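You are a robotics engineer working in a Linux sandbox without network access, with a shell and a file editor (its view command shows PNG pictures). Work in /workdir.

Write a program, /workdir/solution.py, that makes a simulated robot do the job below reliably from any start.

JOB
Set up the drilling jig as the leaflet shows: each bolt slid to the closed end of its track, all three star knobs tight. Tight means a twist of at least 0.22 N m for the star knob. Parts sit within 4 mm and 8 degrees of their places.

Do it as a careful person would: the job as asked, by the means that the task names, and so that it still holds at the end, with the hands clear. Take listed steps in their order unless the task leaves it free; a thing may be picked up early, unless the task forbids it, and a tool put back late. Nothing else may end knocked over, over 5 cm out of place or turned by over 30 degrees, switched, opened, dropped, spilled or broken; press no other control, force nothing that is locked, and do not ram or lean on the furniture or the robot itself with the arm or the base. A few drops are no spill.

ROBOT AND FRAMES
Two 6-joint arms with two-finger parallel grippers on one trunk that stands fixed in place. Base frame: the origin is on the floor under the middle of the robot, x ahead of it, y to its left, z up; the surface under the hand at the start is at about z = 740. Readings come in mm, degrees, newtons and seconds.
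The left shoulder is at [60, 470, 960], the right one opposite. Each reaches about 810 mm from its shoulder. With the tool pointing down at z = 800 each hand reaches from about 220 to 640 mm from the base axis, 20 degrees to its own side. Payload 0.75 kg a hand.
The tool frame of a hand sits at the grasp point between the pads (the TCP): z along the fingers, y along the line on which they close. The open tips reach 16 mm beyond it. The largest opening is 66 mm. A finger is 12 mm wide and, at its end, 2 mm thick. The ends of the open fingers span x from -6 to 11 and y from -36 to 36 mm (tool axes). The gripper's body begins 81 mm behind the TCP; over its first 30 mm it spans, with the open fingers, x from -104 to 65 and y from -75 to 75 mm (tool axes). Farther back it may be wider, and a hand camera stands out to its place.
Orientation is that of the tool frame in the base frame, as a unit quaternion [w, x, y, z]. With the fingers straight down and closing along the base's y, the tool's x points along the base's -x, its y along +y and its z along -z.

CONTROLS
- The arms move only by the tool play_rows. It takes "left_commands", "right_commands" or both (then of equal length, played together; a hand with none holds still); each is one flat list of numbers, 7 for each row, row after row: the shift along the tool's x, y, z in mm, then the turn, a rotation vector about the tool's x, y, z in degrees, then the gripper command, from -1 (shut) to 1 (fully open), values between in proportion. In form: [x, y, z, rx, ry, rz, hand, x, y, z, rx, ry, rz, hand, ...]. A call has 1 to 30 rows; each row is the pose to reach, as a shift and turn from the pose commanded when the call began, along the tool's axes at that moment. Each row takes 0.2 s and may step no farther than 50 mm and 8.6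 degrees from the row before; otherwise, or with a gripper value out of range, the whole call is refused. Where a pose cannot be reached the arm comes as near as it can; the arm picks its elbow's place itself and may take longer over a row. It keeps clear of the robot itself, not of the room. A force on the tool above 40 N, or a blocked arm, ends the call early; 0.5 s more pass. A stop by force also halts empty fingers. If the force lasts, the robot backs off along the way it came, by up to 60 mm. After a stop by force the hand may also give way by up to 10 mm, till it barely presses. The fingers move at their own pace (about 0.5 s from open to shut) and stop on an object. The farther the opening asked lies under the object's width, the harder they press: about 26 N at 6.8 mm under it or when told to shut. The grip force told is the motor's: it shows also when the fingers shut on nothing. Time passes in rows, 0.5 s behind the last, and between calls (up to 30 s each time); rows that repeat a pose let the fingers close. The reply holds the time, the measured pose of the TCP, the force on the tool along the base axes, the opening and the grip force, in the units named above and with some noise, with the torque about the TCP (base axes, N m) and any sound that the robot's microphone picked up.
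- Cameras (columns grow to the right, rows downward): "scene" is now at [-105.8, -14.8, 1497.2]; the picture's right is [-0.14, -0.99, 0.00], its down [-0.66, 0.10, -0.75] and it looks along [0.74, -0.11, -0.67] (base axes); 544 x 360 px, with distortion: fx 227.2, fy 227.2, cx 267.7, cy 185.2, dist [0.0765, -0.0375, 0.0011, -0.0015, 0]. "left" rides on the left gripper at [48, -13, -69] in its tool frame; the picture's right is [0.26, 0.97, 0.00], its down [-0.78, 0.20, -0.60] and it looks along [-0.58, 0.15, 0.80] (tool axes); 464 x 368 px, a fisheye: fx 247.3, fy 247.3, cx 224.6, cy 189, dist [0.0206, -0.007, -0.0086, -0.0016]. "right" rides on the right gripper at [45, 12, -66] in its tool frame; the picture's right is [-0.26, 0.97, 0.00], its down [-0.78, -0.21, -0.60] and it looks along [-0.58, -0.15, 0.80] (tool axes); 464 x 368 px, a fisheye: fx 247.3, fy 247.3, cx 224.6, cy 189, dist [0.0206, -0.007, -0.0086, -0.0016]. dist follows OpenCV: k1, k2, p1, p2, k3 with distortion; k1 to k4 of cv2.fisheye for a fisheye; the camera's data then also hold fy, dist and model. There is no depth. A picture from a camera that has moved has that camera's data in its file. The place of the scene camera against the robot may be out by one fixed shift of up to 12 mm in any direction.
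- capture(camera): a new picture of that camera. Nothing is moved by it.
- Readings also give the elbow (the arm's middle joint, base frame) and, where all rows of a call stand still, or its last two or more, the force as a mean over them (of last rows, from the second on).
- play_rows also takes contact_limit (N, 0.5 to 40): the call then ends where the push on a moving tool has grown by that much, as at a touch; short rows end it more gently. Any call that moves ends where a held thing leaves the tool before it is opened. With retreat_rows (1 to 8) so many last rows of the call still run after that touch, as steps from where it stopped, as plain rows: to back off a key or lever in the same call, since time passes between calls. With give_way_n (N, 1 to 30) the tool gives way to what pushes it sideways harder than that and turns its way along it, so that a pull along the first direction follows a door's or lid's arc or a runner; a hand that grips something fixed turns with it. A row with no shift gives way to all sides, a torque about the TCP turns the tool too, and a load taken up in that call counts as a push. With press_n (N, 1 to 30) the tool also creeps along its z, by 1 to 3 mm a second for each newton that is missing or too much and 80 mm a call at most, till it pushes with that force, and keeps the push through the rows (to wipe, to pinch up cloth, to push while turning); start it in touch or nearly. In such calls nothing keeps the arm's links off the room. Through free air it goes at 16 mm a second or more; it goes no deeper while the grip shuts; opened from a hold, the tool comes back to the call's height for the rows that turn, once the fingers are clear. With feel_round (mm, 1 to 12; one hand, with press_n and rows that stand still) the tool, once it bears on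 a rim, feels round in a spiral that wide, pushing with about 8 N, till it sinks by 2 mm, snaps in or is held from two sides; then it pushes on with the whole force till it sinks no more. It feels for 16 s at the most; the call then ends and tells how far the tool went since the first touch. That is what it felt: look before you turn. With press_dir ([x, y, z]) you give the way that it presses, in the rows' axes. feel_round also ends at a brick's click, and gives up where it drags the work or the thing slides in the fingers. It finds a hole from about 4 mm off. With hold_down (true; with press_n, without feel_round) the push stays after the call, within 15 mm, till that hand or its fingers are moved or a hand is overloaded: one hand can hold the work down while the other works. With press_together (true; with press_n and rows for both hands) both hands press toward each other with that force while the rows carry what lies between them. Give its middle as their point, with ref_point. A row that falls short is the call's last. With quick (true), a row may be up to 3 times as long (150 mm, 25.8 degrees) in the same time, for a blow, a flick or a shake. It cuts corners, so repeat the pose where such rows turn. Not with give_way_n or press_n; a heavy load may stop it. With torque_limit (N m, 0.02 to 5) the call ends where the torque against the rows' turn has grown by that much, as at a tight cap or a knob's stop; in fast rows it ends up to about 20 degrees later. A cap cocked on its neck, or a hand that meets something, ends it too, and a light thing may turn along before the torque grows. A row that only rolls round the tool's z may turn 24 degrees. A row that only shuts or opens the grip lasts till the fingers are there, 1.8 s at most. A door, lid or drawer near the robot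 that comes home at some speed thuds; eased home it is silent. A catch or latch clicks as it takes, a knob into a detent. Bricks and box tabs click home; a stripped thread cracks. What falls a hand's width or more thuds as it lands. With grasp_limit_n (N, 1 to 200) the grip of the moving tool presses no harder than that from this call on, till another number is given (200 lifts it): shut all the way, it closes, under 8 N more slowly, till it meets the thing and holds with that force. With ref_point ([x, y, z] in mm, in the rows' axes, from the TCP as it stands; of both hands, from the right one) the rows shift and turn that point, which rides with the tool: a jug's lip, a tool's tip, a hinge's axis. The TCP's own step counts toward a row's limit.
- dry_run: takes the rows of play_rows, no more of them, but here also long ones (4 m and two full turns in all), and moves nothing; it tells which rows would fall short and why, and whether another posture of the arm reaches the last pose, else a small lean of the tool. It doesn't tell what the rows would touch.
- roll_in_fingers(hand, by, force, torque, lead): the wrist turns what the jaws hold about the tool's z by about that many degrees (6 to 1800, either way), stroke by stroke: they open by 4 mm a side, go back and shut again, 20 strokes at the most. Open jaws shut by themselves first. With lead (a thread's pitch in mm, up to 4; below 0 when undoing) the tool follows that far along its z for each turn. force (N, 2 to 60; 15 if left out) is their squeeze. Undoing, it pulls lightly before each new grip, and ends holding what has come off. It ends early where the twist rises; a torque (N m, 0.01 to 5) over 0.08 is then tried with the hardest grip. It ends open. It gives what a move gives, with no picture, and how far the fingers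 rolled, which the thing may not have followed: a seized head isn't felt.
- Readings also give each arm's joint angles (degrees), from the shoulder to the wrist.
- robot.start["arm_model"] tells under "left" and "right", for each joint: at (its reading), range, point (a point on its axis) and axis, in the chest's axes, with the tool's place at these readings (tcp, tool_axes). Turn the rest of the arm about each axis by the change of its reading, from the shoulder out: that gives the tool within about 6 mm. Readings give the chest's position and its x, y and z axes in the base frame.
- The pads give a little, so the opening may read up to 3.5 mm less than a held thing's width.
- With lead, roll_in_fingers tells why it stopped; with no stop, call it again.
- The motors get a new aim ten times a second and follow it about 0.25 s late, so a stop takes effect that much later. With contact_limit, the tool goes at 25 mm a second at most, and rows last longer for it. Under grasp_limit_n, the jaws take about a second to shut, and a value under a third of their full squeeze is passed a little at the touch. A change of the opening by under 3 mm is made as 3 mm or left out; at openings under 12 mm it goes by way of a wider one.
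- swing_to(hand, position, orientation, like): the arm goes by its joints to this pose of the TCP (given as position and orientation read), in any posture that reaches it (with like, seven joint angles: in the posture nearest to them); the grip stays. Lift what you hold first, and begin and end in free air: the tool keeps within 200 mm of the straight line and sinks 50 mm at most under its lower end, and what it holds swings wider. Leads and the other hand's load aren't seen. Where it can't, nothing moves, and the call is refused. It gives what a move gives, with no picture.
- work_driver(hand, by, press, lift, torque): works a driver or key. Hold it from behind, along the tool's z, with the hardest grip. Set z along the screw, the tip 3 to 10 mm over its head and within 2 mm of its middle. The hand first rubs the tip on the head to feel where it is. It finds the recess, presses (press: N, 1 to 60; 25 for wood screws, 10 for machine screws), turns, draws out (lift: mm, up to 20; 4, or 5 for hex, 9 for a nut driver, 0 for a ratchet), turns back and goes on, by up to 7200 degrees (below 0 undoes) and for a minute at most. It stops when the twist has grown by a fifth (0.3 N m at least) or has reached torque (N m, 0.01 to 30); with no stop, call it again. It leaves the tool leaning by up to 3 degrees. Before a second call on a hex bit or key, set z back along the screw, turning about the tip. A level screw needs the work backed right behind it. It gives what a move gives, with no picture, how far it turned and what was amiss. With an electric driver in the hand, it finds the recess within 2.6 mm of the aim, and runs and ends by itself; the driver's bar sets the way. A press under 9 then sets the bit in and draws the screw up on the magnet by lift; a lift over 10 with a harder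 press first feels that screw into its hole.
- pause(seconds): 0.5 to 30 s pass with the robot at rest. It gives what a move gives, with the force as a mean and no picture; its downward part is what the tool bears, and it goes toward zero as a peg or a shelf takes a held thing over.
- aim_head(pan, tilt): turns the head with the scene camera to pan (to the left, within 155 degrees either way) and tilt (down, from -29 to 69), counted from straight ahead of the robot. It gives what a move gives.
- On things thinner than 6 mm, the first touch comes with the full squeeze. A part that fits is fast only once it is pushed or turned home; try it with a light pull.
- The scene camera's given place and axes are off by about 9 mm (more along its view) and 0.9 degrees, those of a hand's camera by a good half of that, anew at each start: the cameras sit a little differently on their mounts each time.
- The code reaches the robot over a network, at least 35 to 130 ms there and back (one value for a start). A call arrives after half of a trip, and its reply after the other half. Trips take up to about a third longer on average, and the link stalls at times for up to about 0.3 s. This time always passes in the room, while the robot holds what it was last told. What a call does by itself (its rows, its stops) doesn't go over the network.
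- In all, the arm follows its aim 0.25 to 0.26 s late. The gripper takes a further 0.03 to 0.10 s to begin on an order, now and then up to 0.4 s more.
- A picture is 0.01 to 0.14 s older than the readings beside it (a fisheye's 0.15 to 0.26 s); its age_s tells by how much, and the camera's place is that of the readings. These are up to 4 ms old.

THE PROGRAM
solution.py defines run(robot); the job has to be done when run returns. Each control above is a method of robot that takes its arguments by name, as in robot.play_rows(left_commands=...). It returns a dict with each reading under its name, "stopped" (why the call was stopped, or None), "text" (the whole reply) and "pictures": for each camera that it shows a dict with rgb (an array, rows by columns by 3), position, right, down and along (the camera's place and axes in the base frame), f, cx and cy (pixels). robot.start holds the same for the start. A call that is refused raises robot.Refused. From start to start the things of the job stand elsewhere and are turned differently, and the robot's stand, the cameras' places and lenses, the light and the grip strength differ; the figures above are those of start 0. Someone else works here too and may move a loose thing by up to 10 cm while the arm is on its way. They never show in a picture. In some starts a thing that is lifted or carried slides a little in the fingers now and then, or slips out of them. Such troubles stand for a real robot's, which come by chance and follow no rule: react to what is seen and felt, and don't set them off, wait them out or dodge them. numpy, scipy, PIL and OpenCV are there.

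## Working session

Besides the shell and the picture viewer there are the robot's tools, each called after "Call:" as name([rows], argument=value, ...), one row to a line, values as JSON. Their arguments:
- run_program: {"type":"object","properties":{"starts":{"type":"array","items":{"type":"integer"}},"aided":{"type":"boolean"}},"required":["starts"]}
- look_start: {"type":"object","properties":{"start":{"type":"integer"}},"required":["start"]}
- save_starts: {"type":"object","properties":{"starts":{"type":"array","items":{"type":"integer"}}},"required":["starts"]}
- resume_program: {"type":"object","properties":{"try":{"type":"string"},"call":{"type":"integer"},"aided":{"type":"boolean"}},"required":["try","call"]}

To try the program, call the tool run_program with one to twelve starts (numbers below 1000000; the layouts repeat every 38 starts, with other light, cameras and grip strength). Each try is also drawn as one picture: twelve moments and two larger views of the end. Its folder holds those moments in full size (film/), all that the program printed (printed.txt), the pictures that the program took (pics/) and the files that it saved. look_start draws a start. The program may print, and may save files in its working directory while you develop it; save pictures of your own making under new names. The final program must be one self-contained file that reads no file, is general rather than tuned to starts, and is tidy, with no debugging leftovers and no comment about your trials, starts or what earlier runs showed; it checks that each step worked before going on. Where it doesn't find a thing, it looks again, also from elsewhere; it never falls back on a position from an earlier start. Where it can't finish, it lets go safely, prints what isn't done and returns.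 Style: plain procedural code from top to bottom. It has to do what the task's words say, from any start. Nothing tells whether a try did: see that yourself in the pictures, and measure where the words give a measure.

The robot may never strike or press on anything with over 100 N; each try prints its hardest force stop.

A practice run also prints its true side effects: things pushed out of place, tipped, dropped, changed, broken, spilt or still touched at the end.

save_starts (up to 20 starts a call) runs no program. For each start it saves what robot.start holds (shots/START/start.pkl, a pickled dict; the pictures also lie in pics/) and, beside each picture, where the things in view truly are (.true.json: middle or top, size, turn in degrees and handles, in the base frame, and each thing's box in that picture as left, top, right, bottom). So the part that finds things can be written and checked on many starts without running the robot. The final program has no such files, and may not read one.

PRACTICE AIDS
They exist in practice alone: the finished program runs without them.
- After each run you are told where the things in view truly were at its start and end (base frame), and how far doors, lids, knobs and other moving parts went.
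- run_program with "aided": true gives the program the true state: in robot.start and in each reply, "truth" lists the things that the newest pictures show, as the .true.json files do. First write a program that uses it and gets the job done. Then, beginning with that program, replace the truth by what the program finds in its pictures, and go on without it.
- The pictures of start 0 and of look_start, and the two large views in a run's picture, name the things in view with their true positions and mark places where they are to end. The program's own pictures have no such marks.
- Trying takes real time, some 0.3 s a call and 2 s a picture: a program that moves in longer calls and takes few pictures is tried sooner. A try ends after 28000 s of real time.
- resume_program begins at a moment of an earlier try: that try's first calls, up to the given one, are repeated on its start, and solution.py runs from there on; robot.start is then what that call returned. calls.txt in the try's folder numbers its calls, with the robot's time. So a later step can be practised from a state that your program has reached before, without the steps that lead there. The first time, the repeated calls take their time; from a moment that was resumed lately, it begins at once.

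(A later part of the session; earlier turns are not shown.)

```bash
cd /workdir && cat src/a_geometry.py src/b_parts.py src/d_motion.py
```

```text
"""Set up the drilling jig: insert, two bolts, fence, two knobs, third bolt, stop, third knob.

Lengths are in mm and angles in degrees. A pose is a 4 x 4 matrix in the room's frame.
"""
import cv2
import numpy as np
from numpy.linalg import inv, norm
from scipy.optimize import least_squares
from scipy.spatial import ConvexHull
from scipy.spatial.transform import Rotation

TABLE = 740.0
SIDES = {'left': 1, 'right': -1}
UP = np.array([0.0, 0.0, 1.0])
DOWN = np.diag([-1.0, 1.0, -1.0, 1.0])


class Trouble(Exception):
    """A step did not go as planned."""


# ---------------------------------------------------------------- poses

def shift(x=0.0, y=0.0, z=0.0):
    pose = np.eye(4)
    pose[:3, 3] = x, y, z
    return pose


def turn(axis, degrees):
    i, j = {'x': (1, 2), 'y': (2, 0), 'z': (0, 1)}[axis]
    pose = np.eye(4)
    pose[i, i] = pose[j, j] = np.cos(np.radians(degrees))
    pose[j, i] = np.sin(np.radians(degrees))
    pose[i, j] = -pose[j, i]
    return pose


def nudge(step):
    """The pose given by a shift and a rotation vector."""
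    pose = shift(*step[:3])
    pose[:3, :3] = cv2.Rodrigues(np.radians(np.asarray(step[3:], float)))[0]
    return pose


def gap(start, end):
    """Shift and rotation vector from one pose to another, along the first one's axes."""
    step = inv(start) @ end
    return np.r_[step[:3, 3], Rotation.from_matrix(step[:3, :3]).as_rotvec(degrees=True)]


def between(start, end, count):
    """Evenly spaced poses along the straight way, without the first."""
    step = gap(start, end)
    return [start @ nudge(step * k / count) for k in range(1, count + 1)]


def apply(pose, points):
    return np.asarray(points, float) @ np.swapaxes(pose[..., :3, :3], -1, -2) + pose[..., None, :3, 3]


def spot(pose, x=0.0, y=0.0, z=0.0):
    return pose[..., :3, :] @ np.array([x, y, z, 1.0])


def unit(vectors):
    return vectors / (norm(vectors, axis=-1, keepdims=True) + 1e-9)


def heading(pose):
    return np.degrees(np.arctan2(pose[..., 1, 0], pose[..., 0, 0]))


def tilt(pose):
    return np.degrees(np.arccos(np.clip(pose[..., 2, 2], -1, 1)))


def wrap(angle, period=360.0):
    return (angle + period / 2) % period - period / 2


def flat(x, y, yaw, z=TABLE):
    return shift(x, y, z) @ turn('z', yaw)


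def lattice(*axes):
    return np.stack(np.meshgrid(*axes, indexing='ij'), -1).reshape(-1, len(axes)).astype(float)


def span(half, step):
    return np.arange(-half, half + step / 2, step)


# ---------------------------------------------------------------- arm kinematics

ELBOW_OFFSET, UPPER_ARM, FOREARM, HAND, TRUNK_FRONT = 59.5, 300.0, 300.0, 199.75, 225.0
JOINT_LOW = np.array([-120, -60, 33, -150, 14, -168])
JOINT_HIGH = np.array([120, 68, 150, 150, 116, 168])


def shoulder(side):
    return np.array([60.0, 470.0 * SIDES[side], 960.0])


def forward(side, q):
    """The tool's pose at six joint angles."""
    return (shift(*shoulder(side)) @ turn('z', q[0]) @ turn('y', q[1]) @ shift(ELBOW_OFFSET, 0, UPPER_ARM)
            @ turn('y', q[2]) @ shift(z=FOREARM) @ turn('z', q[3]) @ turn('y', q[4]) @ turn('z', q[5])
            @ shift(z=HAND))


def inverse(side, poses):
    """The joint angles for one tool pose or a stack of them; out of reach the elbow comes out straight."""
    x, y, z = np.moveaxis(spot(poses, z=-HAND) - shoulder(side), -1, 0)
    upper, out = np.hypot(ELBOW_OFFSET, UPPER_ARM), np.hypot(x, y)
    far, slope, swing = np.hypot(out, z), np.arctan2(out, z), np.arctan2(y, x)
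    lift = slope - np.arccos(np.clip((upper ** 2 + far ** 2 - FOREARM ** 2) / (2 * upper * far), -1, 1))
    lift -= np.arctan2(ELBOW_OFFSET, UPPER_ARM)
    pitch = slope + np.arccos(np.clip((FOREARM ** 2 + far ** 2 - upper ** 2) / (2 * FOREARM * far), -1, 1))
    cs, ss, cp, sp = np.cos(swing), np.sin(swing), np.cos(pitch), np.sin(pitch)
    axes = np.array([[cs * cp, ss * cp, -sp], [-ss, cs, 0 * cs], [cs * sp, ss * sp, cp]])
    wrist = np.einsum('ik...,...kj->ij...', axes, poses[..., :3, :3])
    return np.degrees(np.stack([swing, lift, pitch - lift, np.arctan2(wrist[1, 2], wrist[0, 2]),
                                np.arccos(np.clip(wrist[2, 2], -1, 1)), np.arctan2(wrist[2, 1], -wrist[2, 0])], -1))


def true_pose(side, errors, q):
    """The tool's pose once six joint offsets and a shift of the shoulder are allowed for."""
    return shift(*errors[6:]) @ forward(side, q + errors[:6])


def joints_for(arm, poses):
    return inverse(arm['side'], shift(*-arm['errors'][6:]) @ poses) - arm['errors'][:6]


def strain(arm, poses):
    """How awkward tool poses are for an arm: 0 is easy, infinite is out of reach.

    A stretched elbow and a hand near the trunk are worst.
    """
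    q = joints_for(arm, poses)
    from_trunk = np.minimum(spot(poses, z=-60)[..., :1], spot(poses, z=-HAND)[..., :1]) - TRUNK_FRONT
    margin = np.concatenate([np.minimum(q - JOINT_LOW, JOINT_HIGH - q), from_trunk], -1)
    cost = np.maximum(1 - margin / [10, 6, 20, 70, 20, 40, 55], 0) ** 2 @ [1, 1, 6, 1, 1, 1, 8]
    return np.where((margin > 0).all(-1), cost, np.inf)


# ---------------------------------------------------------------- the gripper and the parts

FULL_WIDTH, PAD_X = 66.0, 3.5
BASE = base_shape()
FIXTURES = {'knob board': board_shape(70, 110), 'fence board': board_shape(100, 155, box(26, 78, 52, 86, 0, 43)),
            'leaflet': leaflet_shape()}


def gripper_outline():
    """Points on the outside of the shut gripper: x, y, z, the way it opens, and how coarse the points are there."""
    sections = ((16, -1.5, 9, 2.5), (11, -3, 10, 4.5), (6, -5, 11, 7), (0, -7, 12.5, 10), (-8, -9, 14, 13),
                (-18, -12, 16, 18), (-30, -17, 20, 30), (-42, -22, 24, 40))
    fingers = [(x, s * y, z, s, z < 0) for z, back, front, thick in sections for x in (back, (back + front) / 2, front)
               for y in (0, thick) for s in (-1, 1) if y or x != (back + front) / 2]
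    body = np.r_[lattice([35, 58], [-28, 0, 28], [-56]), lattice([-100, -60, -20, 20, 60], span(70, 35), [-76])]
    return np.r_[np.array(fingers, float), np.c_[body, np.zeros(len(body)), np.full(len(body), 2)]]


GRIPPER = gripper_outline()


def gripper_points(width):
    return GRIPPER[:, :3] + np.multiply.outer(width, np.outer(GRIPPER[:, 3], [0, 0.5, 0]))


def pinches(point, azimuths, pitches, depth, width, cost=0.0):
    """Grips on a point of a part, which lies between the fingers at that depth along the tool's z.

    A grip with a cost serves only to move or turn the part, not to fit it.
    """
    return [(shift(*point) @ turn('z', azimuth) @ turn('y', pitch) @ DOWN @ shift(-PAD_X, 0, -depth), width, cost)
            for azimuth in azimuths for pitch in pitches]


def kind_of(model, symmetry, rests, grips):
    """All about one kind of part.

    A rest is a way to lie, the turn after which that looks the same again, and the cost of laying the part so.
    """
    corners = np.concatenate(model['bodies'])
    middle = (corners.min(0) + corners.max(0)) / 2
    rests = [(shift(*-spot(way, *middle)[:2], -apply(way, corners)[:, 2].min()) @ way, period, cost)
             for way, period, cost in rests]
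    poses, widths, costs = map(np.array, zip(*grips))
    return dict(model, corners=corners, middle=middle, rests=rests, grips=poses, widths=widths, costs=costs,
                twins=np.array([turn('z', angle) for angle in range(0, 360, symmetry)]))


def both_ways(*angles):
    return [sign * angle for angle in angles for sign in (-1, 1)]


UPRIGHT = np.eye(4)
KINDS = {
    'insert': kind_of(insert_shape(), 90, [(UPRIGHT, 90, 0)],
                      pinches((0, 0, 7), [0], span(30, 10), 12, 50)
                      + pinches((0, 0, 7), [0], both_ways(38, 46), 13, 50, 0.3)),
    'bolt': kind_of(bolt_shape(), 180, [(UPRIGHT, 180, 0), (turn('y', 93.5), 360, 1), (turn('x', 101), 360, 3)],
                    pinches((0, 0, 24), span(10, 10), range(-30, 21, 10), 7, 8)
                    + pinches((0, 0, 26), range(0, 180, 20), span(36, 18), 7, 8, 0.3)
                    + pinches((0, 0, 24), (0, 90), both_ways(42, 48, 55, 62, 75, 90, 110, 128), 13, 8, 0.3)),
    'fence': kind_of(fence_shape(), 360, [(UPRIGHT, 360, 0)],
                     pinches((0, FENCE_TRACK, 27), (0, 180), span(30, 10), 9, 30.5)),
    'knob': kind_of(knob_shape(), 60, [(UPRIGHT, 60, 0), (turn('x', 180), 60, 0.5), (turn('x', 90), 360, 0.5),
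                                       (turn('x', 70), 360, 1), (turn('y', 68), 360, 9)],
                    [(shift(z=35) @ DOWN, 33, 0)]
                    + pinches((0, 0, 29), [0], both_ways(15, 25, 35, 42, 49, 70, 90), 9, 33, 0.2)
                    + pinches((0, 0, 29), [30], both_ways(25, 35, 45), 9, 39.7, 1)
                    + pinches((0, 0, 11), (0, 30), both_ways(90, 115, 125, 133, 140, 160, 180), 10, 19.6, 0.3)),
    'stop': kind_of(stop_shape(), 360, [(turn('x', -44), 360, 0), (turn('x', 90), 360, 0.5), (turn('y', 90), 360, 0.5),
                                        (turn('y', -90), 360, 0.5), (turn('x', 180), 360, 1)],
                    pinches((0, -17, 9), (90, 270), range(-180, 180, 9), 9, 36)
                    + pinches((0, -6.6, 9), (0, 180), range(-180, 180, 10), 10, 45.3)
                    + pinches((0, -22.3, -14), (90, 270), range(-180, 180, 15), 10, 36, 1.5)
                    + pinches((0, 5, 9), (90, 270), range(-180, 180, 15), 10, 36, 1.5))}

PUSH_OPENING = 36.0
PUSHES = np.array([shift(0, -4, TRACK_DEPTH + 5 + abs(pitch) / 12) @ turn('z', yaw) @ turn('x', lean) @ turn('y', pitch)
                   @ turn('z', 90 - 90 * s) @ DOWN @ shift(-PAD_X, s * PUSH_OPENING / 2, -16)
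                   for yaw in span(20, 10) for lean in (2, 10, 20) for pitch in span(36, 12) for s in (-1, 1)])


def centre(part):
    return spot(part['pose'], *KINDS[part['kind']]['middle'])


def resting(kind, step):
    """Every way in which a part can lie at the origin, turned in steps, and the cost of each."""
    ways = [(turn('z', yaw) @ way, cost) for way, period, cost in KINDS[kind]['rests'] for yaw in range(0, period, step)]
    return tuple(map(np.array, zip(*ways)))


# ---------------------------------------------------------------- moving an arm

FRICTION = np.array([0.25, 0.6, 0.4, 0.03, 0.03, 0.08])
MOST_SAG = np.array([3, 5, 5, 3, 4, 1])
ROLL_END = 172.5


def read_pose(reply, side):
    w, x, y, z = reply[side + '_orientation']
    pose = shift(*reply[side + '_position'])
    pose[:3, :3] = Rotation.from_quat([x, y, z, w]).as_matrix()
    return pose


def new_arm(robot, side):
    pose = read_pose(robot.start, side)
    q = inverse(side, pose)
    return {'robot': robot, 'side': side, 'errors': np.zeros(9), 'command': pose, 'q': q, 'aim': q,
            'way': np.zeros(6), 'sag': np.zeros(6), 'friction': FRICTION.copy(), 'opening': FULL_WIDTH,
            'width': robot.start[side + '_width'], 'reply': robot.start, 'load': None, 'mount': None, 'adrift': False,
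            'given_mount': inv(pose) @ given_place(robot.start['pictures'][side])}


def tool(arm):
    return true_pose(arm['side'], arm['errors'], arm['q'])


def aimed(arm):
    """Where the tool would be if nothing held it back."""
    return true_pose(arm['side'], arm['errors'], arm['aim'])


def note(arm, reply):
    arm['reply'], arm['width'] = reply, reply[arm['side'] + '_width']
    arm['q'] = inverse(arm['side'], read_pose(reply, arm['side']))


def resume(arm):
    """After a stop the command is where the arm is, but for a roll that shows at the next free move."""
    arm.update(aim=arm['q'], way=np.zeros(6), sag=np.zeros(6), command=forward(arm['side'], arm['q']), adrift=True)


def drive(arm, path, free=True, pace=(45.0, 8.0), rest=0, **options):
    """Play a path of joint angles, leading each joint by what its sag and friction will hold back.

    In free air the lag that remains at the end corrects the estimates of both.
    """
    side, before, old_way = arm['side'], arm['q'], arm['way']
    poses = [arm['command']]
    for q in path:
        q = np.r_[q[:5], np.clip(arm['aim'][5] + wrap(q[5] - arm['aim'][5]), -ROLL_END, ROLL_END)]
        arm['way'] = np.where(np.abs(q - arm['aim']) > 0.01, np.sign(q - arm['aim']), arm['way'])
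        arm['aim'] = q
        pose = forward(side, q + arm['sag'] + arm['way'] * arm['friction'])
        step = gap(poses[-1], pose)
        poses += between(poses[-1], pose, 1 + int(max(norm(step[:3]) / pace[0], norm(step[3:]) / pace[1])))
    poses = poses[1:] + poses[-1:] * rest
    for first in range(0, len(poses), 30):
        rows = [[*gap(arm['command'], pose), 2 * arm['opening'] / FULL_WIDTH - 1] for pose in poses[first:first + 30]]
        reply = arm['robot'].play_rows(**{side + '_commands': [float(v) for v in np.ravel(rows)]}, **options)
        arm['command'] = poses[first:first + 30][-1]
        note(arm, reply)
        if reply['stopped']:
            resume(arm)
            if 'torque_limit' in options and 'torque' in reply['stopped']:
                return
            raise Trouble(f"the {side} arm was stopped ({reply['stopped']})")
        if 'out of reach' in reply['text']:
            short = gap(aimed(arm), tool(arm))
            resume(arm)
            say('  SHORT', short)
            if norm(short / [15, 15, 15, 8, 8, 25]) > 1:
                raise Trouble(f'the {side} arm fell short')
            return
    if free and np.abs(arm['aim'] - arm['q']).max() > 3: say('  LATE', arm['aim'] - arm['q'], arm['sag'], len(poses))
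    if free:
        if arm['adrift']:
            arm['command'] = arm['command'] @ turn('z', arm['q'][5] - arm['aim'][5])
            arm.update(aim=np.r_[arm['aim'][:5], arm['q'][5]], adrift=False)
        if norm(gap(aimed(arm), tool(arm)) / [40, 40, 40, 9, 9, 9]) > 1:
            resume(arm)
            raise Trouble(f'the {side} arm did not get where it was sent')
        late = np.clip(arm['aim'] - arm['q'], -2, 2)
        turned_back = (arm['way'] * old_way < 0) & (norm((arm['q'] - before)[:3]) < 4)
        share = 0.35 * turned_back * np.clip(late, -0.5, 0.5)
        arm['friction'] = np.clip(arm['friction'] + share * arm['way'], 0.5 * FRICTION, 1.7 * FRICTION)
        arm['sag'] = np.clip(arm['sag'] + late - share, -MOST_SAG, MOST_SAG)
        arm['aim'] = arm['q']


def glide(arm, goal, step=15.0, **options):
    """Move the tool along a straight line."""
    start = aimed(arm)
    way = gap(start, goal)
    path = between(start, goal, 1 + int(max(norm(way[:3]) / step, norm(way[3:]) / 6)))
    drive(arm, joints_for(arm, np.array(path)), **options)


def settle(arm, goal, point=(0, 0, 0), within=(2.0, 4.0)):
    """Bring a point that rides with the tool near to where the goal pose has it, sideways and in height."""
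    for _ in range(4):
        now = tool(arm)
        miss, askew = spot(goal, *point) - spot(now, *point), norm(gap(now, goal)[3:])
        if norm(miss[:2]) < within[0] and abs(miss[2]) < within[1] and askew < 1.2:
            break
        q = joints_for(arm, goal)
        drive(arm, [np.where(np.abs(q - arm['q']) > [0.08, 0.15, 0.2, 0.25, 0.25, 0.25], q, arm['q'])])


def offset(pose, goal, point):
    """How far a point that rides with a pose is from where the goal has it, and the turn, along the room's axes."""
    return np.r_[spot(pose, *point) - spot(goal, *point), goal[:3, :3] @ gap(goal, pose)[3:]]


def ease(arm, way, step=3.0, free=False, **options):
    """Shift the tool's aim by a short way along the room's axes."""
    glide(arm, shift(*way) @ aimed(arm), step, free=free, **options)


def wrist_turns(arm, point, moves):
    """The turns of the joints that shift a point of the tool by x and y and turn it about the upright, with the wrist alone."""
    now = tool(arm)
    rates = [offset(true_pose(arm['side'], arm['errors'], arm['q'] + step), now, point)[[0, 1, 5]] for step in np.eye(6)[3:]]
    return np.array(moves) @ inv(rates) @ np.eye(6)[3:]


def swivel(arm, point, moves):
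    """Make small moves with the wrist, which does not stick."""
    drive(arm, arm['aim'] + wrist_turns(arm, point, moves), free=False)


def slack(arm):
    """Where the tool would be if nothing held its wrist back."""
    return true_pose(arm['side'], arm['errors'], np.r_[arm['q'][:3], arm['aim'][3:]])


def feed(arm, point, way, moves, **options):
    """Shift the tool's aim by a short way while the wrist makes small moves."""
    path = joints_for(arm, np.array(between(aimed(arm), shift(*way) @ aimed(arm), len(moves))))
    drive(arm, path + wrist_turns(arm, point, moves), free=False, **options)


def trim(arm, goal, point, tries=3):
    """Line a point of the tool up with a pose, at whatever height it is."""
    for _ in range(tries):
        off = offset(tool(arm), goal, point)
        if norm(off[:2]) < 0.4 and abs(off[5]) < 0.3:
            break
        swivel(arm, point, [-off[[0, 1, 5]]])


def poise(arm, goal, point):
    """Come straight down on a pose, so that the joints are set for going on downward."""
    glide(arm, shift(z=10) @ goal, step=8, rest=1)
    settle(arm, shift(z=10) @ goal, point)
    ease(arm, -offset(tool(arm), goal, point)[2] * UP, free=True)
    trim(arm, goal, point, 1)


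def pressing(arm, point):
    """How far under a point of the tool its aim lies; each millimetre makes about two newtons."""
    return offset(tool(arm), aimed(arm), point)[2]


def lower(arm, goal, point, height):
    """Come down to a height over the goal in ever shorter steps, or until the tool is held up."""
    for _ in range(12):
        over = offset(tool(arm), goal, point)[2] - height
        if over < 0.3 or pressing(arm, point) > 3.5:
            break
        ease(arm, -min(0.25 + 0.5 * over, 2.5) * UP)


def relieve(arm):
    """Take the lead off the large joints, so that they stay where they are when the fingers open."""
    arm.update(aim=np.r_[arm['q'][:3], arm['aim'][3:]], way=arm['way'] * [0, 0, 0, 1, 1, 1])
    drive(arm, [arm['aim']], free=False)


def roll(arm, angle, speed=21.0, **options):
    """Turn the last joint alone to an angle; return the twist that the tool meets there."""
    drive(arm, np.linspace(arm['aim'], np.r_[arm['aim'][:5], angle], 2 + int(abs(angle - arm['aim'][5]) / 110))[1:],
          free=False, pace=(45.0, speed), **options)
    return arm['reply'][arm['side'] + '_ft_torque'][2]


def reachable(arm, pose):
    """The pose, drawn in toward the shoulder if the wrist could not get that far."""
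    wrist = spot(pose, z=-HAND) - shoulder(arm['side']) - arm['errors'][6:]
    excess = norm(wrist[:2]) - np.sqrt(595.0 ** 2 - wrist[2] ** 2)
    return shift(*-max(excess, 0) * unit(wrist[:2])) @ pose


def sweep_of(arm, start, goal):
    """The tool's poses when the joints turn evenly from one pose to another."""
    first, last = joints_for(arm, np.array([start, goal]))
    count = 2 + int(max(np.abs(last - first).max() / 7, norm(spot(goal) - spot(start)) / 30))
    return np.array([true_pose(arm['side'], arm['errors'], q) for q in np.linspace(first, last, count + 1)])


def travel(arm, goal, height, **options):
    """Go up to a height, over to the goal by the joints, and down to it."""
    start = tool(arm)
    ends = [reachable(arm, shift(z=max(height - pose[2, 3], 0)) @ pose) for pose in (start, goal)]
    path = between(start, ends[0], 1 + int(norm(spot(ends[0]) - spot(start)) / 20))
    way = sweep_of(arm, *ends)
    for pose, level in zip(way[1:], np.linspace(ends[0][2, 3], ends[1][2, 3], len(way))[1:]):
        path.append(reachable(arm, shift(z=max(level - pose[2, 3], 0)) @ pose))
    path += between(ends[1], goal, 1 + int(norm(spot(ends[1]) - spot(goal)) / 20))
    path = joints_for(arm, np.array(path))
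    path[:, 3:] = np.clip(path[:, 3:], JOINT_LOW[3:] - 4, JOINT_HIGH[3:] + 4)
    drive(arm, path, **options)


def set_fingers(arm, opening):
    if opening == arm['opening'] and abs(arm['width'] - opening) < 2:
        return
    arm['opening'] = float(opening)
    row = [0.0] * 6 + [2 * arm['opening'] / FULL_WIDTH - 1]
    note(arm, arm['robot'].play_rows(**{arm['side'] + '_commands': row}, grasp_limit_n=200))


def park(arm):
    home = shift(330, 470 * SIDES[arm['side']], 960) @ DOWN
    if norm(spot(tool(arm)) - spot(home)) > 40:
        travel(arm, home, 930)


def snap(arm):
    """A view from the hand's camera."""
    side = arm['side']
    picture = arm['robot'].capture(camera=side)['pictures'][side]
    arm['q'] = inverse(side, given_place(picture) @ inv(arm['given_mount']))
    view = develop(picture, None if arm['mount'] is None else tool(arm) @ arm['mount'])
    view['q'], view['tool'] = arm['q'], tool(arm)
    if arm['mount'] is not None:
        mask_fingers(view, arm['mount'], arm['width'])
    return view
```

```bash
cd /workdir && cat src/g_plan.py src/h_handling.py src/i_base.py
```

```text
# ---------------------------------------------------------------- planning

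REGRASP, HOPELESS = 4.0, 40.0


def terrain(heights):
    """A height map widened to suit the fine, coarser and coarsest points of the gripper's outline."""
    return np.array([widen(heights, radius) for radius in (3, 8, 24)])


def clearance(land, poses, points, coarseness):
    """How high the lowest of some points that ride with each pose stays over the land."""
    world = apply(poses, points)
    index = cells(world)
    return (world[..., 2] - land[coarseness.astype(int), index[..., 0], index[..., 1]]).min(-1)


def spread_for(width):
    """How far to open the fingers around a part."""
    return np.minimum(width + 20, FULL_WIDTH)


def tool_costs(arm, tools, openings, land=None):
    """How awkward some tool poses are, in reach, in lean and in room for the gripper."""
    lean = 180 - tilt(tools)
    cost, upright = np.full(lean.shape, np.inf), (lean < 56) & (np.abs(tools[..., 2, 1]) < 0.4)
    cost[upright] = strain(arm, tools[upright])
    cost += (lean / 45) ** 2 + 8 * tools[..., 2, 1] ** 2
    if land is not None:
        good = np.isfinite(cost)
        openings = np.minimum(np.broadcast_to(openings, cost.shape)[good], FULL_WIDTH)
        room = clearance(land, tools[good], gripper_points(openings), GRIPPER[:, 4])
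        cost[good] += np.where(room < -16, np.inf, np.maximum(-room - 1, 0) + 2 * np.maximum(-room - 8, 0))
    return cost


def grip_costs(arm, kind, poses, land=None, play=20.0):
    """The cost of each grip (last axis) on each twin (last but one) of a part at some poses."""
    kind = KINDS[kind]
    tools = poses[..., None, None, :, :] @ kind['twins'][:, None] @ kind['grips']
    return tool_costs(arm, tools, kind['widths'] + play, land) + kind['costs']


def poor_view(tools, side):
    """The cost of a hand's camera standing elsewhere than on one side of the tool; a longer vector counts more."""
    return norm(side) - unit(tools[..., :2, 0]) @ side[:2]


def fitting_costs(arm, step, base, land=None):
    """The cost of each grip on each twin for fitting a part to the base at one pose or at many."""
    kind = KINDS[step['kind']]
    cost = grip_costs(arm, step['kind'], base[..., None, :, :] @ step['way'], land, 8.0).max(-3)
    cost += ((180 - tilt(kind['grips'])) / (12 if step['kind'] == 'bolt' else 35)) ** 2
    cost += poor_view(step['seat'] @ kind['twins'][:, None] @ kind['grips'], step['camera'])
    return cost + np.where(kind['costs'] > 0, np.inf, 0)


def pushing_costs(arm, step, base, length, land=None):
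    """The cost of each way to push a bolt the last length of its track, with the base at one pose or at many."""
    tools = np.array([step['seat'] @ shift(y=-y) for y in np.linspace(length, 0, 2 if land is None else 5)])[:, None] @ PUSHES
    cost = tool_costs(arm, base[..., None, None, :, :] @ tools, PUSH_OPENING, land).max(-2)
    return cost + poor_view(tools[-1], 0.5 * unit(spot(step['seat'])[:2] * np.abs(step['seat'][:2, 0]))) + 2 * PUSHES[:, 0, 1] ** 2


def staging_spots(cell, part):
    """Some level, open places on which a part can be set down: for each arm, and where both come near."""
    heights = height_map(cell, others(cell, part))
    points = lattice(np.arange(cell['edge'] + 45, 600, 10), span(500, 10), [0])
    points[:, 2] = height_at(heights, points)
    level = height_at(widen(heights, 32) + widen(-heights, 28), points) < 0.2
    level &= (points[:, 2] < TABLE + BASE_TOP + 1) & (points[:, 2] != TABLE + BASE_TOP - POCKET_DEPTH)
    points = points[level]
    clutter = sum(np.minimum(height_at(widen(heights, radius), points) - points[:, 2], 40) for radius in (50, 90))
    left, right = (norm((points - shoulder(side))[:, :2], axis=1) for side in SIDES)
    away = norm(points - centre(part), axis=1) + norm(points - spot(cell['base']), axis=1)
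    spots = []
    for cost in (np.abs(left - 440) + 0.4 * away, np.abs(right - 440) + 0.4 * away,
                 np.maximum(left + 40, right) * 3, np.maximum(left, right + 40) * 3):
        cost = cost + 1.5 * clutter
        for _ in range(2 * bool(len(points))):
            spots.append(points[cost.argmin()])
            cost[norm(points - spots[-1], axis=1) < 45] = np.inf
    return np.unique(np.reshape(spots, (-1, 3)), axis=0)


def plan(cell, step, part):
    """The first move on the cheapest way to get a part into a hand that can fit it.

    The move names the arm, the twin and grip to take, and where to set the part down; None there means to fit it.
    """
    kind, arms = part['kind'], [cell[side] for side in SIDES]
    land = terrain(height_map(cell, others(cell, part)))
    taking = np.array([grip_costs(arm, kind, part['pose'], land) for arm in arms])
    taking += 2 * np.bincount(part.get('missed', []), minlength=taking.shape[2])
    fitting = np.array([fitting_costs(arm, step, cell['base'], land).min(0) for arm in arms])
    onward, stages = fitting, []
    if kind != 'fence' and (taking.min(1) + fitting).min() > REGRASP:
        ways, extra = resting(kind, 20)
        stages = np.concatenate([shift(*point) @ ways for point in staging_spots(cell, part)] + [ways[:0]])
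        holding = np.array([grip_costs(arm, kind, stages, land).min(1) for arm in arms])
        for _ in range(3):
            left_to_do = REGRASP + np.resize(extra, len(stages)) + (holding + onward[:, None]).min((0, 2))
            laying = holding + left_to_do[:, None]
            onward = np.minimum(fitting, laying.min(1, initial=np.inf))
    total = taking + onward[:, None]
    a, twin, grip = np.unravel_index(total.argmin(), total.shape)
    stage = None if fitting[a, grip] <= onward[a, grip] else stages[laying[a, :, grip].argmin()]
    return {'cost': total.min(), 'part': part, 'arm': arms[a], 'twin': twin, 'grip': grip, 'stage': stage}


def work_cost(cell, steps, bases):
    """How awkward the steps are with the base at some poses, counting parts that need handing over.

    The next step counts most, as the base can be moved again later.
    """
    total = np.maximum(cell['edge'] + 65 - bases[..., 0, 3], 0) / 4
    for weight, step in zip(0.3 + 0.7 * 0.6 ** np.arange(len(steps)), steps):
        costs = []
        for side in SIDES:
            cost = fitting_costs(cell[side], step, bases).min(-2)
            if step['kind'] == 'fence':
                cost += sum(grip_costs(cell[side], 'fence', part['pose'])[0] for part in others(cell) if part['kind'] == 'fence')
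            elif (side == 'left') != (step['kind'] in ('bolt', 'knob')):
                cost += 1.5
            costs.append(cost.min(-1))
        cost = np.minimum(*costs)
        if step['kind'] == 'bolt':
            cost += np.minimum(*(pushing_costs(cell[side], step, bases, step['length']).min(-1) for side in SIDES))
            cost += np.clip((cell['edge'] + 40 - spot(bases @ step['way'][1])[..., 0]) / 20, 0, 2)
        total = total + weight * np.minimum(cost, HOPELESS if step is steps[0] else 12)
    return total


def crowding(heights, bases):
    """For the base at some poses: whether it would touch something, nearly touch it, or have a track's mouth blocked."""
    area, mouths = lattice(span(150, 12.5), span(100, 12.5), [0]), lattice([-TRACK_X, TRACK_X], [-115, -130], [0])
    return [height_at(widen(heights, margin), apply(bases, points)).max(-1) > TABLE + limit
            for points, margin, limit in ((area, 2, 1), (area, 12, 1), (mouths, 25, 12))]


def better_place(cell, steps):
    """The nearby pose of the base that suits the steps best, its cost, and the cost of leaving the base alone."""
    here = np.array([*cell['base'][:2, 3], heading(cell['base'])])
    places = lattice(np.arange(cell['edge'] + 70, max(here[0], 480) + 1, 15), here[1] + span(120, 20), here[2] + span(60, 10))
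    bases, halfway = (np.array([flat(*place) for place in column]) for column in (places, (places + here) / 2))
    loose = [part for part in cell['parts'] if part['state'] == 'loose' and not on_base(cell, part)]
    boards, heights = height_map(cell, [part for part in loose if part['kind'] == 'fence'], False), height_map(cell, loose, False)
    roomy, (_, shoves, blocked_mouth) = ~crowding(boards, bases)[1], crowding(heights, bases)
    effort = norm((places - here)[:, :2], axis=1) / 100 + np.abs(places - here)[:, 2] / 15
    effort += 4 * crowding(heights, halfway)[0] + 8 * shoves + np.maximum(cell['edge'] + 115 - places[:, 0], 0) / 25
    mouth_cost = 6 * (fitted(cell, 'fence') is None and steps[0]['kind'] != 'fence')
    effort += mouth_cost * blocked_mouth
    chosen = np.nonzero(roomy)[0]
    cost = np.concatenate([work_cost(cell, steps, bases[part]) for part in np.array_split(chosen, 1 + len(chosen) // 100)])
    staying = work_cost(cell, steps, cell['base']) + mouth_cost * crowding(heights, cell['base'])[2]
    if not len(chosen):
        return cell['base'], staying, staying
    best = (cost + effort[chosen]).argmin()
    return bases[chosen[best]], cost[best] + effort[chosen[best]], staying


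# ---------------------------------------------------------------- going, looking, taking and setting down

def make_room(cell, arm):
    for side in SIDES:
        if cell[side] is not arm:
            park(cell[side])


def go(cell, arm, goal, **options):
    """Travel to a pose, high enough for the gripper and its load to clear everything on the way."""
    make_room(cell, arm)
    points = gripper_points(max(arm['width'], arm['opening']))
    if arm['load']:
        points = np.r_[points, apply(inv(arm['grip']), KINDS[arm['load']['kind']]['at'][::4])]
    land = widen(height_map(cell, others(cell)), 24)[None]
    way = sweep_of(arm, tool(arm), goal)
    needed = way[:, 2, 3] - clearance(land, way, points, np.zeros(len(points)))
    travel(arm, goal, min(needed.max() + 18, TABLE + 230), **options)


def look_at(cell, point, distance, arm=None, unlike=None):
    """Take a view of a point with a free hand, from a direction unlike a given one; return the arm and the view."""
    land, choices = terrain(height_map(cell, others(cell))), []
    for arm in [arm] if arm else [cell[side] for side in SIDES]:
        poses, cost = viewpoints(arm, point, distance, TABLE + 40)
        q, sight = joints_for(arm, poses), unit(spot(poses @ arm['mount']) - point)
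        cost += np.abs(q[:, [3, 5]]).sum(1) / 120 + np.abs(q - arm['q']).max(1) / 200 + 3 * np.abs(sight[:, 2] - 0.9)
        cost += np.maximum(25 - clearance(land, poses, gripper_points(FULL_WIDTH), GRIPPER[:, 4]), 0)
        if unlike is not None:
            cost -= 4 * np.minimum(norm(sight - unit(unlike - point), axis=1), 0.6)
        choices += [(cost.min(), arm, poses[cost.argmin()])] if len(poses) else []
    if not choices or min(choice[0] for choice in choices) > 15:
        if distance > 300:
            raise Trouble('a place on the table cannot be looked at')
        return look_at(cell, point, distance + 45, None, unlike)
    _, arm, pose = min(choices, key=lambda choice: choice[0])
    arm['opening'] = FULL_WIDTH
    go(cell, arm, pose, rest=2)
    return arm, snap(arm)


def take_stock(cell):
    """Look over the table until every part is accounted for, first where one was last seen, and each time from other places."""
    zones = [lattice([380, 500, 620], [240 * s, 410 * s], [TABLE + 10])[[0, 2, 4, 5, 3, 1]] for s in (1, -1)]
    zones += [lattice([350, 470, 590], [-80, 80], [TABLE + 10])[[1, 3, 5, 4, 2, 0]]]
    for near in cell['last seen'][-1:]:
        zones.sort(key=lambda zone: norm(zone.mean(0) - near))
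        zones.insert(0, lattice(near[0] + span(50, 100), near[1] + span(50, 100), [TABLE + 10])[[0, 1, 3, 2]])
    aside = np.r_[circle(30, 5)[2 * cell['vain searches'] % 5], 0] * (cell['vain searches'] > 0)
    for zone in zones:
        if any(missing(cell, kind) for kind in COUNTS):
            gather(cell, [look_at(cell, point + aside, 235)[1] for point in zone])
    if any(missing(cell, kind) for kind in COUNTS):
        cell['vain searches'] += 1
        cell['false leads'].clear()


def move_base(cell, pose):
    """Note a new pose of the base, and so of all that is fitted to it or stands on it."""
    base = flat(*pose[:2, 3], heading(pose))
    for part in others(cell):
        if part['state'] == 'fitted' or on_base(cell, part):
            part['pose'] = base @ inv(cell['base']) @ part['pose']
    cell['base'] = base


def see_base(cell, view):
    """The pose of the base, and of the fence with it once that is on, as one close view has it."""
    fence, spread, reaches = fitted(cell, 'fence'), [6, 6, 2.5, 0.8, 0.8, 3], (16, 12, 8, 5, 3, 2, 2)
    model = joined(BASE, fence_shape(inv(cell['base']) @ fence['pose'])) if fence else BASE
    screens = screens_of(cell, fence)
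    fit = refine([view], model, cell['base'], spread, reaches, screens=screens)
    for x, y in ((0, 0), (0, -6), (0, 6), (-6, 0), (6, 0)):
        nearby = refine([view], model, cell['base'] @ shift(x, y), spread, reaches[2:], screens=screens)
        fit = nearby if merit(nearby) > merit(fit) + 0.02 * bool(x or y) else fit
    for reach, step, angle, enough in ((12, 2, 3, 0.62), (48, 4, 24, 0.52), (120, 6, 42, 0.42)):
        if merit(fit) < enough:
            poses = [cell['base'] @ turn('z', yaw) for yaw in span(angle, step / 2)]
            wider = search([view], model, poses, lattice(span(reach, step), span(reach, step), [0]), step, spread, 6, reaches, screens)
            fit = wider if merit(wider) > max(merit(fit) + 0.04, 0.3) + reach / 1200 else fit
    say(' base', gap(cell['base'], fit['pose']), fit['match'], 10 * fit['across']); overlay(view, 'base', fit['pose'])
    if fit['match'] < 0.32:
        raise Trouble('the base is not where it was')
    move_base(cell, fit['pose'])
    return fit['pose']


def nearest_twin(kind, pose, like):
    twins = pose @ KINDS[kind]['twins']
    return twins[(twins[:, :3, :3] * like[:3, :3]).sum((1, 2)).argmax()]


def see_loose(cell, view, part):
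    """Find a loose part again in a close view; where it lies square, hold the fit to that."""
    model = KINDS[part['kind']]
    seen = [weigh([view], part['kind'], part['pose']), recognise(cell, [view], part['kind'], centre(part), 12, part)]
    seen[0]['match'] += 0.03
    seen = max(seen, key=lambda fit: fit['match'])
    if seen['match'] < CONVINCING[part['kind']]:
        return False
    pose = nearest_twin(part['kind'], seen['pose'], part['pose'])
    ups = np.array([(way @ twin)[2, :3] for way, *_ in model['rests'] for twin in model['twins']]) @ pose[:3, :3].T
    up = ups[ups[:, 2].argmax()]
    if up[2] > np.cos(np.radians(5)):
        middle = spot(pose, *model['middle'])
        level = shift(*middle) @ nudge([0, 0, 0, *np.degrees(np.cross(up, UP))]) @ shift(*-middle) @ pose
        prior = belief(level, model['middle'], [4, 4, 2, 0.8, 0.8, 8])
        pose = refine([view], model, pose, prior, (4, 3, 2, 2), level)['pose']
    part.update(pose=pose, match=seen['match'])
    return True


def lose(cell, part):
    """Strike a part off the list, so that it is searched for."""
    cell['parts'] = [other for other in cell['parts'] if other is not part]
    cell['last seen'].append(centre(part))


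def take(cell, move):
    """Look at a part and grip it as planned; False if it lies so differently that the plan is void."""
    arm, part = move['arm'], move['part']
    model = KINDS[part['kind']]
    grip, width = model['twins'][move['twin']] @ model['grips'][move['grip']], model['widths'][move['grip']]
    planned = part['pose'] @ grip
    part.setdefault('missed', []).append(move['grip'])
    arm['opening'] = spread_for(width)
    go(cell, arm, reachable(arm, planned @ shift(z=-48)), rest=2)
    view = snap(arm)
    if not see_loose(cell, view, part):
        if not see_loose(cell, look_at(cell, centre(part), 190, arm, spot(view['eye']))[1], part):
            lose(cell, part)
            cell['false leads'].append(centre(part))
            raise Trouble(f"a {part['kind']} is not where it was")
        arm['opening'] = spread_for(width)
        go(cell, arm, reachable(arm, planned @ shift(z=-48)), rest=2)
    goal = part['pose'] @ grip
    change = gap(planned, goal)
    if norm(change[:3]) > 15 or norm(change[3:]) > 10:
        part['missed'].pop()
        return False
    goal = reachable(arm, goal)
    glide(arm, goal @ shift(z=-22), rest=1)
    settle(arm, goal @ shift(z=-22), within=(1.5, 4))
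    glide(arm, goal, step=6, rest=1, free=False)
    set_fingers(arm, 0)
    if not width - 6 < arm['width'] < width + 5:
        let_go(arm, spread_for(width))
        return False
    part['missed'].pop()
    x, _, z, _, pitch, _ = gap(part['pose'] @ grip, tool(arm))
    arm.update(load=part, hold=grip, grip=grip @ nudge([x, 0, z, 0, pitch, 0]), span=width, origin=part['pose'])
    if part['kind'] == 'fence':
        arm['origin'] = cell.setdefault('home of the fence', part['pose'])
    part['state'] = 'held'
    glide(arm, reachable(arm, shift(z=25) @ tool(arm)), step=8, rest=1)
    return True


def holding(arm):
    return abs(arm['width'] - arm['span']) < 6.5


def see_load(arm, view):
    """Check how the held part sits between the fingers."""
    part = arm['load']
    model, pose = KINDS[part['kind']], view['tool'] @ inv(arm['grip'])
    pad = spot(arm['grip'], PAD_X, 0, 10)
    prior = belief(pose, pad, [2, 0.6, 2, 1.2, 3, 5 if part['kind'] in ('bolt', 'knob') else 1.2], view['tool'])
    fit = refine([view], model, pose, prior, (10, 7, 5, 3, 2, 2))
    if fit['match'] < 0.5:
        poses = [view['tool'] @ shift(PAD_X, 0, 10) @ turn('y', angle) @ shift(-PAD_X, 0, -10) @ inv(arm['grip'])
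                 for angle in span(24, 4)]
        shifts = lattice(span(9, 1.5), [0], span(9, 1.5)) @ view['tool'][:3, :3].T
        slid = search([view], model, poses, shifts, 1.2, prior, 5, (7, 5, 3, 2, 2))
        fit = slid if slid['match'] > max(fit['match'] + 0.1, 0.45) else fit
    if not holding(arm):
        raise Trouble(f"the {part['kind']} has left the fingers")
    part['pose'] = fit['pose'] if fit['match'] > 0.2 else pose
    arm['grip'] = inv(part['pose']) @ view['tool']


def let_go(arm, opening, state='loose'):
    """Open the fingers and draw them straight up."""
    if arm['load']:
        arm['load'].update(pose=tool(arm) @ inv(arm['grip']), state=state)
        arm['load'] = None
    set_fingers(arm, opening)
    glide(arm, reachable(arm, shift(z=40) @ tool(arm)), step=8, rest=1)


def set_down(cell, arm, stage):
    """Lay the held part at a twin of a pose."""
    part = arm['load']
    twins = stage @ KINDS[part['kind']]['twins']
    tools = twins @ arm['grip']
    stage = twins[(np.minimum(strain(arm, tools), 99) + ((180 - tilt(tools)) / 15) ** 2).argmin()]
    go(cell, arm, reachable(arm, shift(z=22) @ stage @ arm['grip']), rest=2)
    see_load(arm, snap(arm))
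    glide(arm, reachable(arm, shift(z=-7) @ stage @ arm['grip']), step=5, rest=2, free=False)
    let_go(arm, spread_for(arm['span']))
    part['pose'] = shift(*(centre(part) - spot(stage, *KINDS[part['kind']]['middle']))[:2]) @ stage


def fetch(cell, step):
    """Get a part for a step into a hand that can fit it, setting it down and taking it anew as needed."""
    for _ in range(12):
        parts = [part for part in cell['parts'] if part['kind'] == step['kind'] and part['state'] == 'loose']
        move = min((plan(cell, step, part) for part in parts), key=lambda move: move['cost'], default={'cost': np.inf})
        if not np.isfinite(move['cost']):
            for part in parts:
                lose(cell, part)
            raise Trouble(f"no {step['kind']} can be brought to its place")
        if take(cell, move):
            if move['stage'] is None:
                return move['arm']
            set_down(cell, move['arm'], move['stage'])
    raise Trouble(f"the {step['kind']} could not be taken")


# ---------------------------------------------------------------- drawing the base within reach

def handles(cell):
    """Where the base can be pinched: beside a track with a finger in its slot, or in front of the empty pocket."""
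    found = [grip for s in (-1, 1) for y in span(60, 20) - 15
             for grip in pinches((s * 129, y, BASE_TOP - 4), (90, 270), span(40, 10), 13, 55.5, 0.6)]
    if not any(part['state'] == 'fitted' for part in cell['parts']):
        found += pinches((POCKET[0], -84, BASE_TOP - 4), (0, 180), span(30, 10), 12, 52)
    return tuple(map(np.array, zip(*found)))


def drag_base(cell, target):
    """Slide the base toward a pose, by the handle at which it has least tendency to swing.

    A side that hangs over the table's edge catches on it, so that side is raised to go back.
    """
    grips, openings, extra = handles(cell)
    way = np.array([cell['base']] + between(cell['base'], target, 2))
    x, y, *_, spin = gap(cell['base'], target)
    levers, gyration = spot(grips)[:, :2], 95.0
    swing = gyration ** 2 * np.radians(spin) - (levers[:, 0] * y - levers[:, 1] * x)
    tools, land = way[:, None] @ grips, terrain(height_map(cell, others(cell), False))
    extra = extra + (swing / 5000) ** 2 + ((180 - tilt(tools[0])) / 35) ** 2
    extra += np.maximum(4 - clearance(land, tools, gripper_points(openings), GRIPPER[:, 4]).min(0), 0)
    overhang = cell['edge'] - apply(way[::len(way) - 1], BASE['bodies'][0])[..., 0].min(1)
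    raised = overhang[0] > max(overhang[1] + 3, 10)
    extra += raised * (tools[0, :, 0, 3] - tools[0, :, 0, 3].min()) / 25
    costs = np.array([strain(cell[side], tools).max(0) + extra for side in SIDES])
    a, k = np.unravel_index(costs.argmin(), costs.shape)
    if costs[a, k] > HOPELESS:
        if np.hypot(x, y) + abs(spin) < 20:
            raise Trouble('the base cannot be drawn nearer')
        return drag_base(cell, way[1])
    arm = cell[list(SIDES)[a]]
    arm['opening'] = openings[k]
    go(cell, arm, reachable(arm, tools[0, k] @ shift(z=-45)), rest=2)
    base = see_base(cell, snap(arm))
    if norm(gap(way[0], base)) > 15:
        return
    goal = base @ grips[k]
    poise(arm, shift(z=9) @ goal, (0, 0, 14))
    trim(arm, goal, (0, 0, 14), 1)
    ease(arm, -(offset(tool(arm), goal, (0, 0, 14))[2] + 2) * UP, rest=2)
    set_fingers(arm, 0)
    if arm['width'] > openings[k] - 25:
        count = 2 + int((np.hypot(x, y) + 3 * abs(spin)) / 7)
        path = [shift(z=11 if raised else -2) @ pose for pose in [base] * 4 + between(base, target, count)]
        drive(arm, joints_for(arm, np.array(path + [shift(z=-2) @ target]) @ grips[k]), False, rest=2)
        move_base(cell, tool(arm) @ inv(grips[k]))
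    let_go(arm, openings[k])
    see_base(cell, look_at(cell, spot(cell['base'], z=BASE_TOP), 200, arm)[1])
    swept = inv(np.array(between(base, cell['base'], 6)))
    for part in others(cell):
        beyond = np.abs(apply(swept @ part['pose'], KINDS[part['kind']]['corners'])[..., :2]) - [150, 100]
        if part['state'] == 'loose' and not on_base(cell, part) and beyond.max(-1).min() < -3:
            lose(cell, part)
    take_stock(cell)


def arrange_base(cell, steps):
    """Slide the base until the steps that remain, and above all the next one, are comfortably within reach."""
    for attempt in range(6):
        if steps[0]['kind'] != 'insert' and work_cost(cell, steps[:1], cell['base']) < 3:
            break
        target, moving, staying = better_place(cell, steps)
        if staying < moving + 1 + attempt + 1.5 * cell['vain drags']:
            break
        try:
            drag_base(cell, target)
        except Trouble:
            cell['vain drags'] += 1
            raise
```

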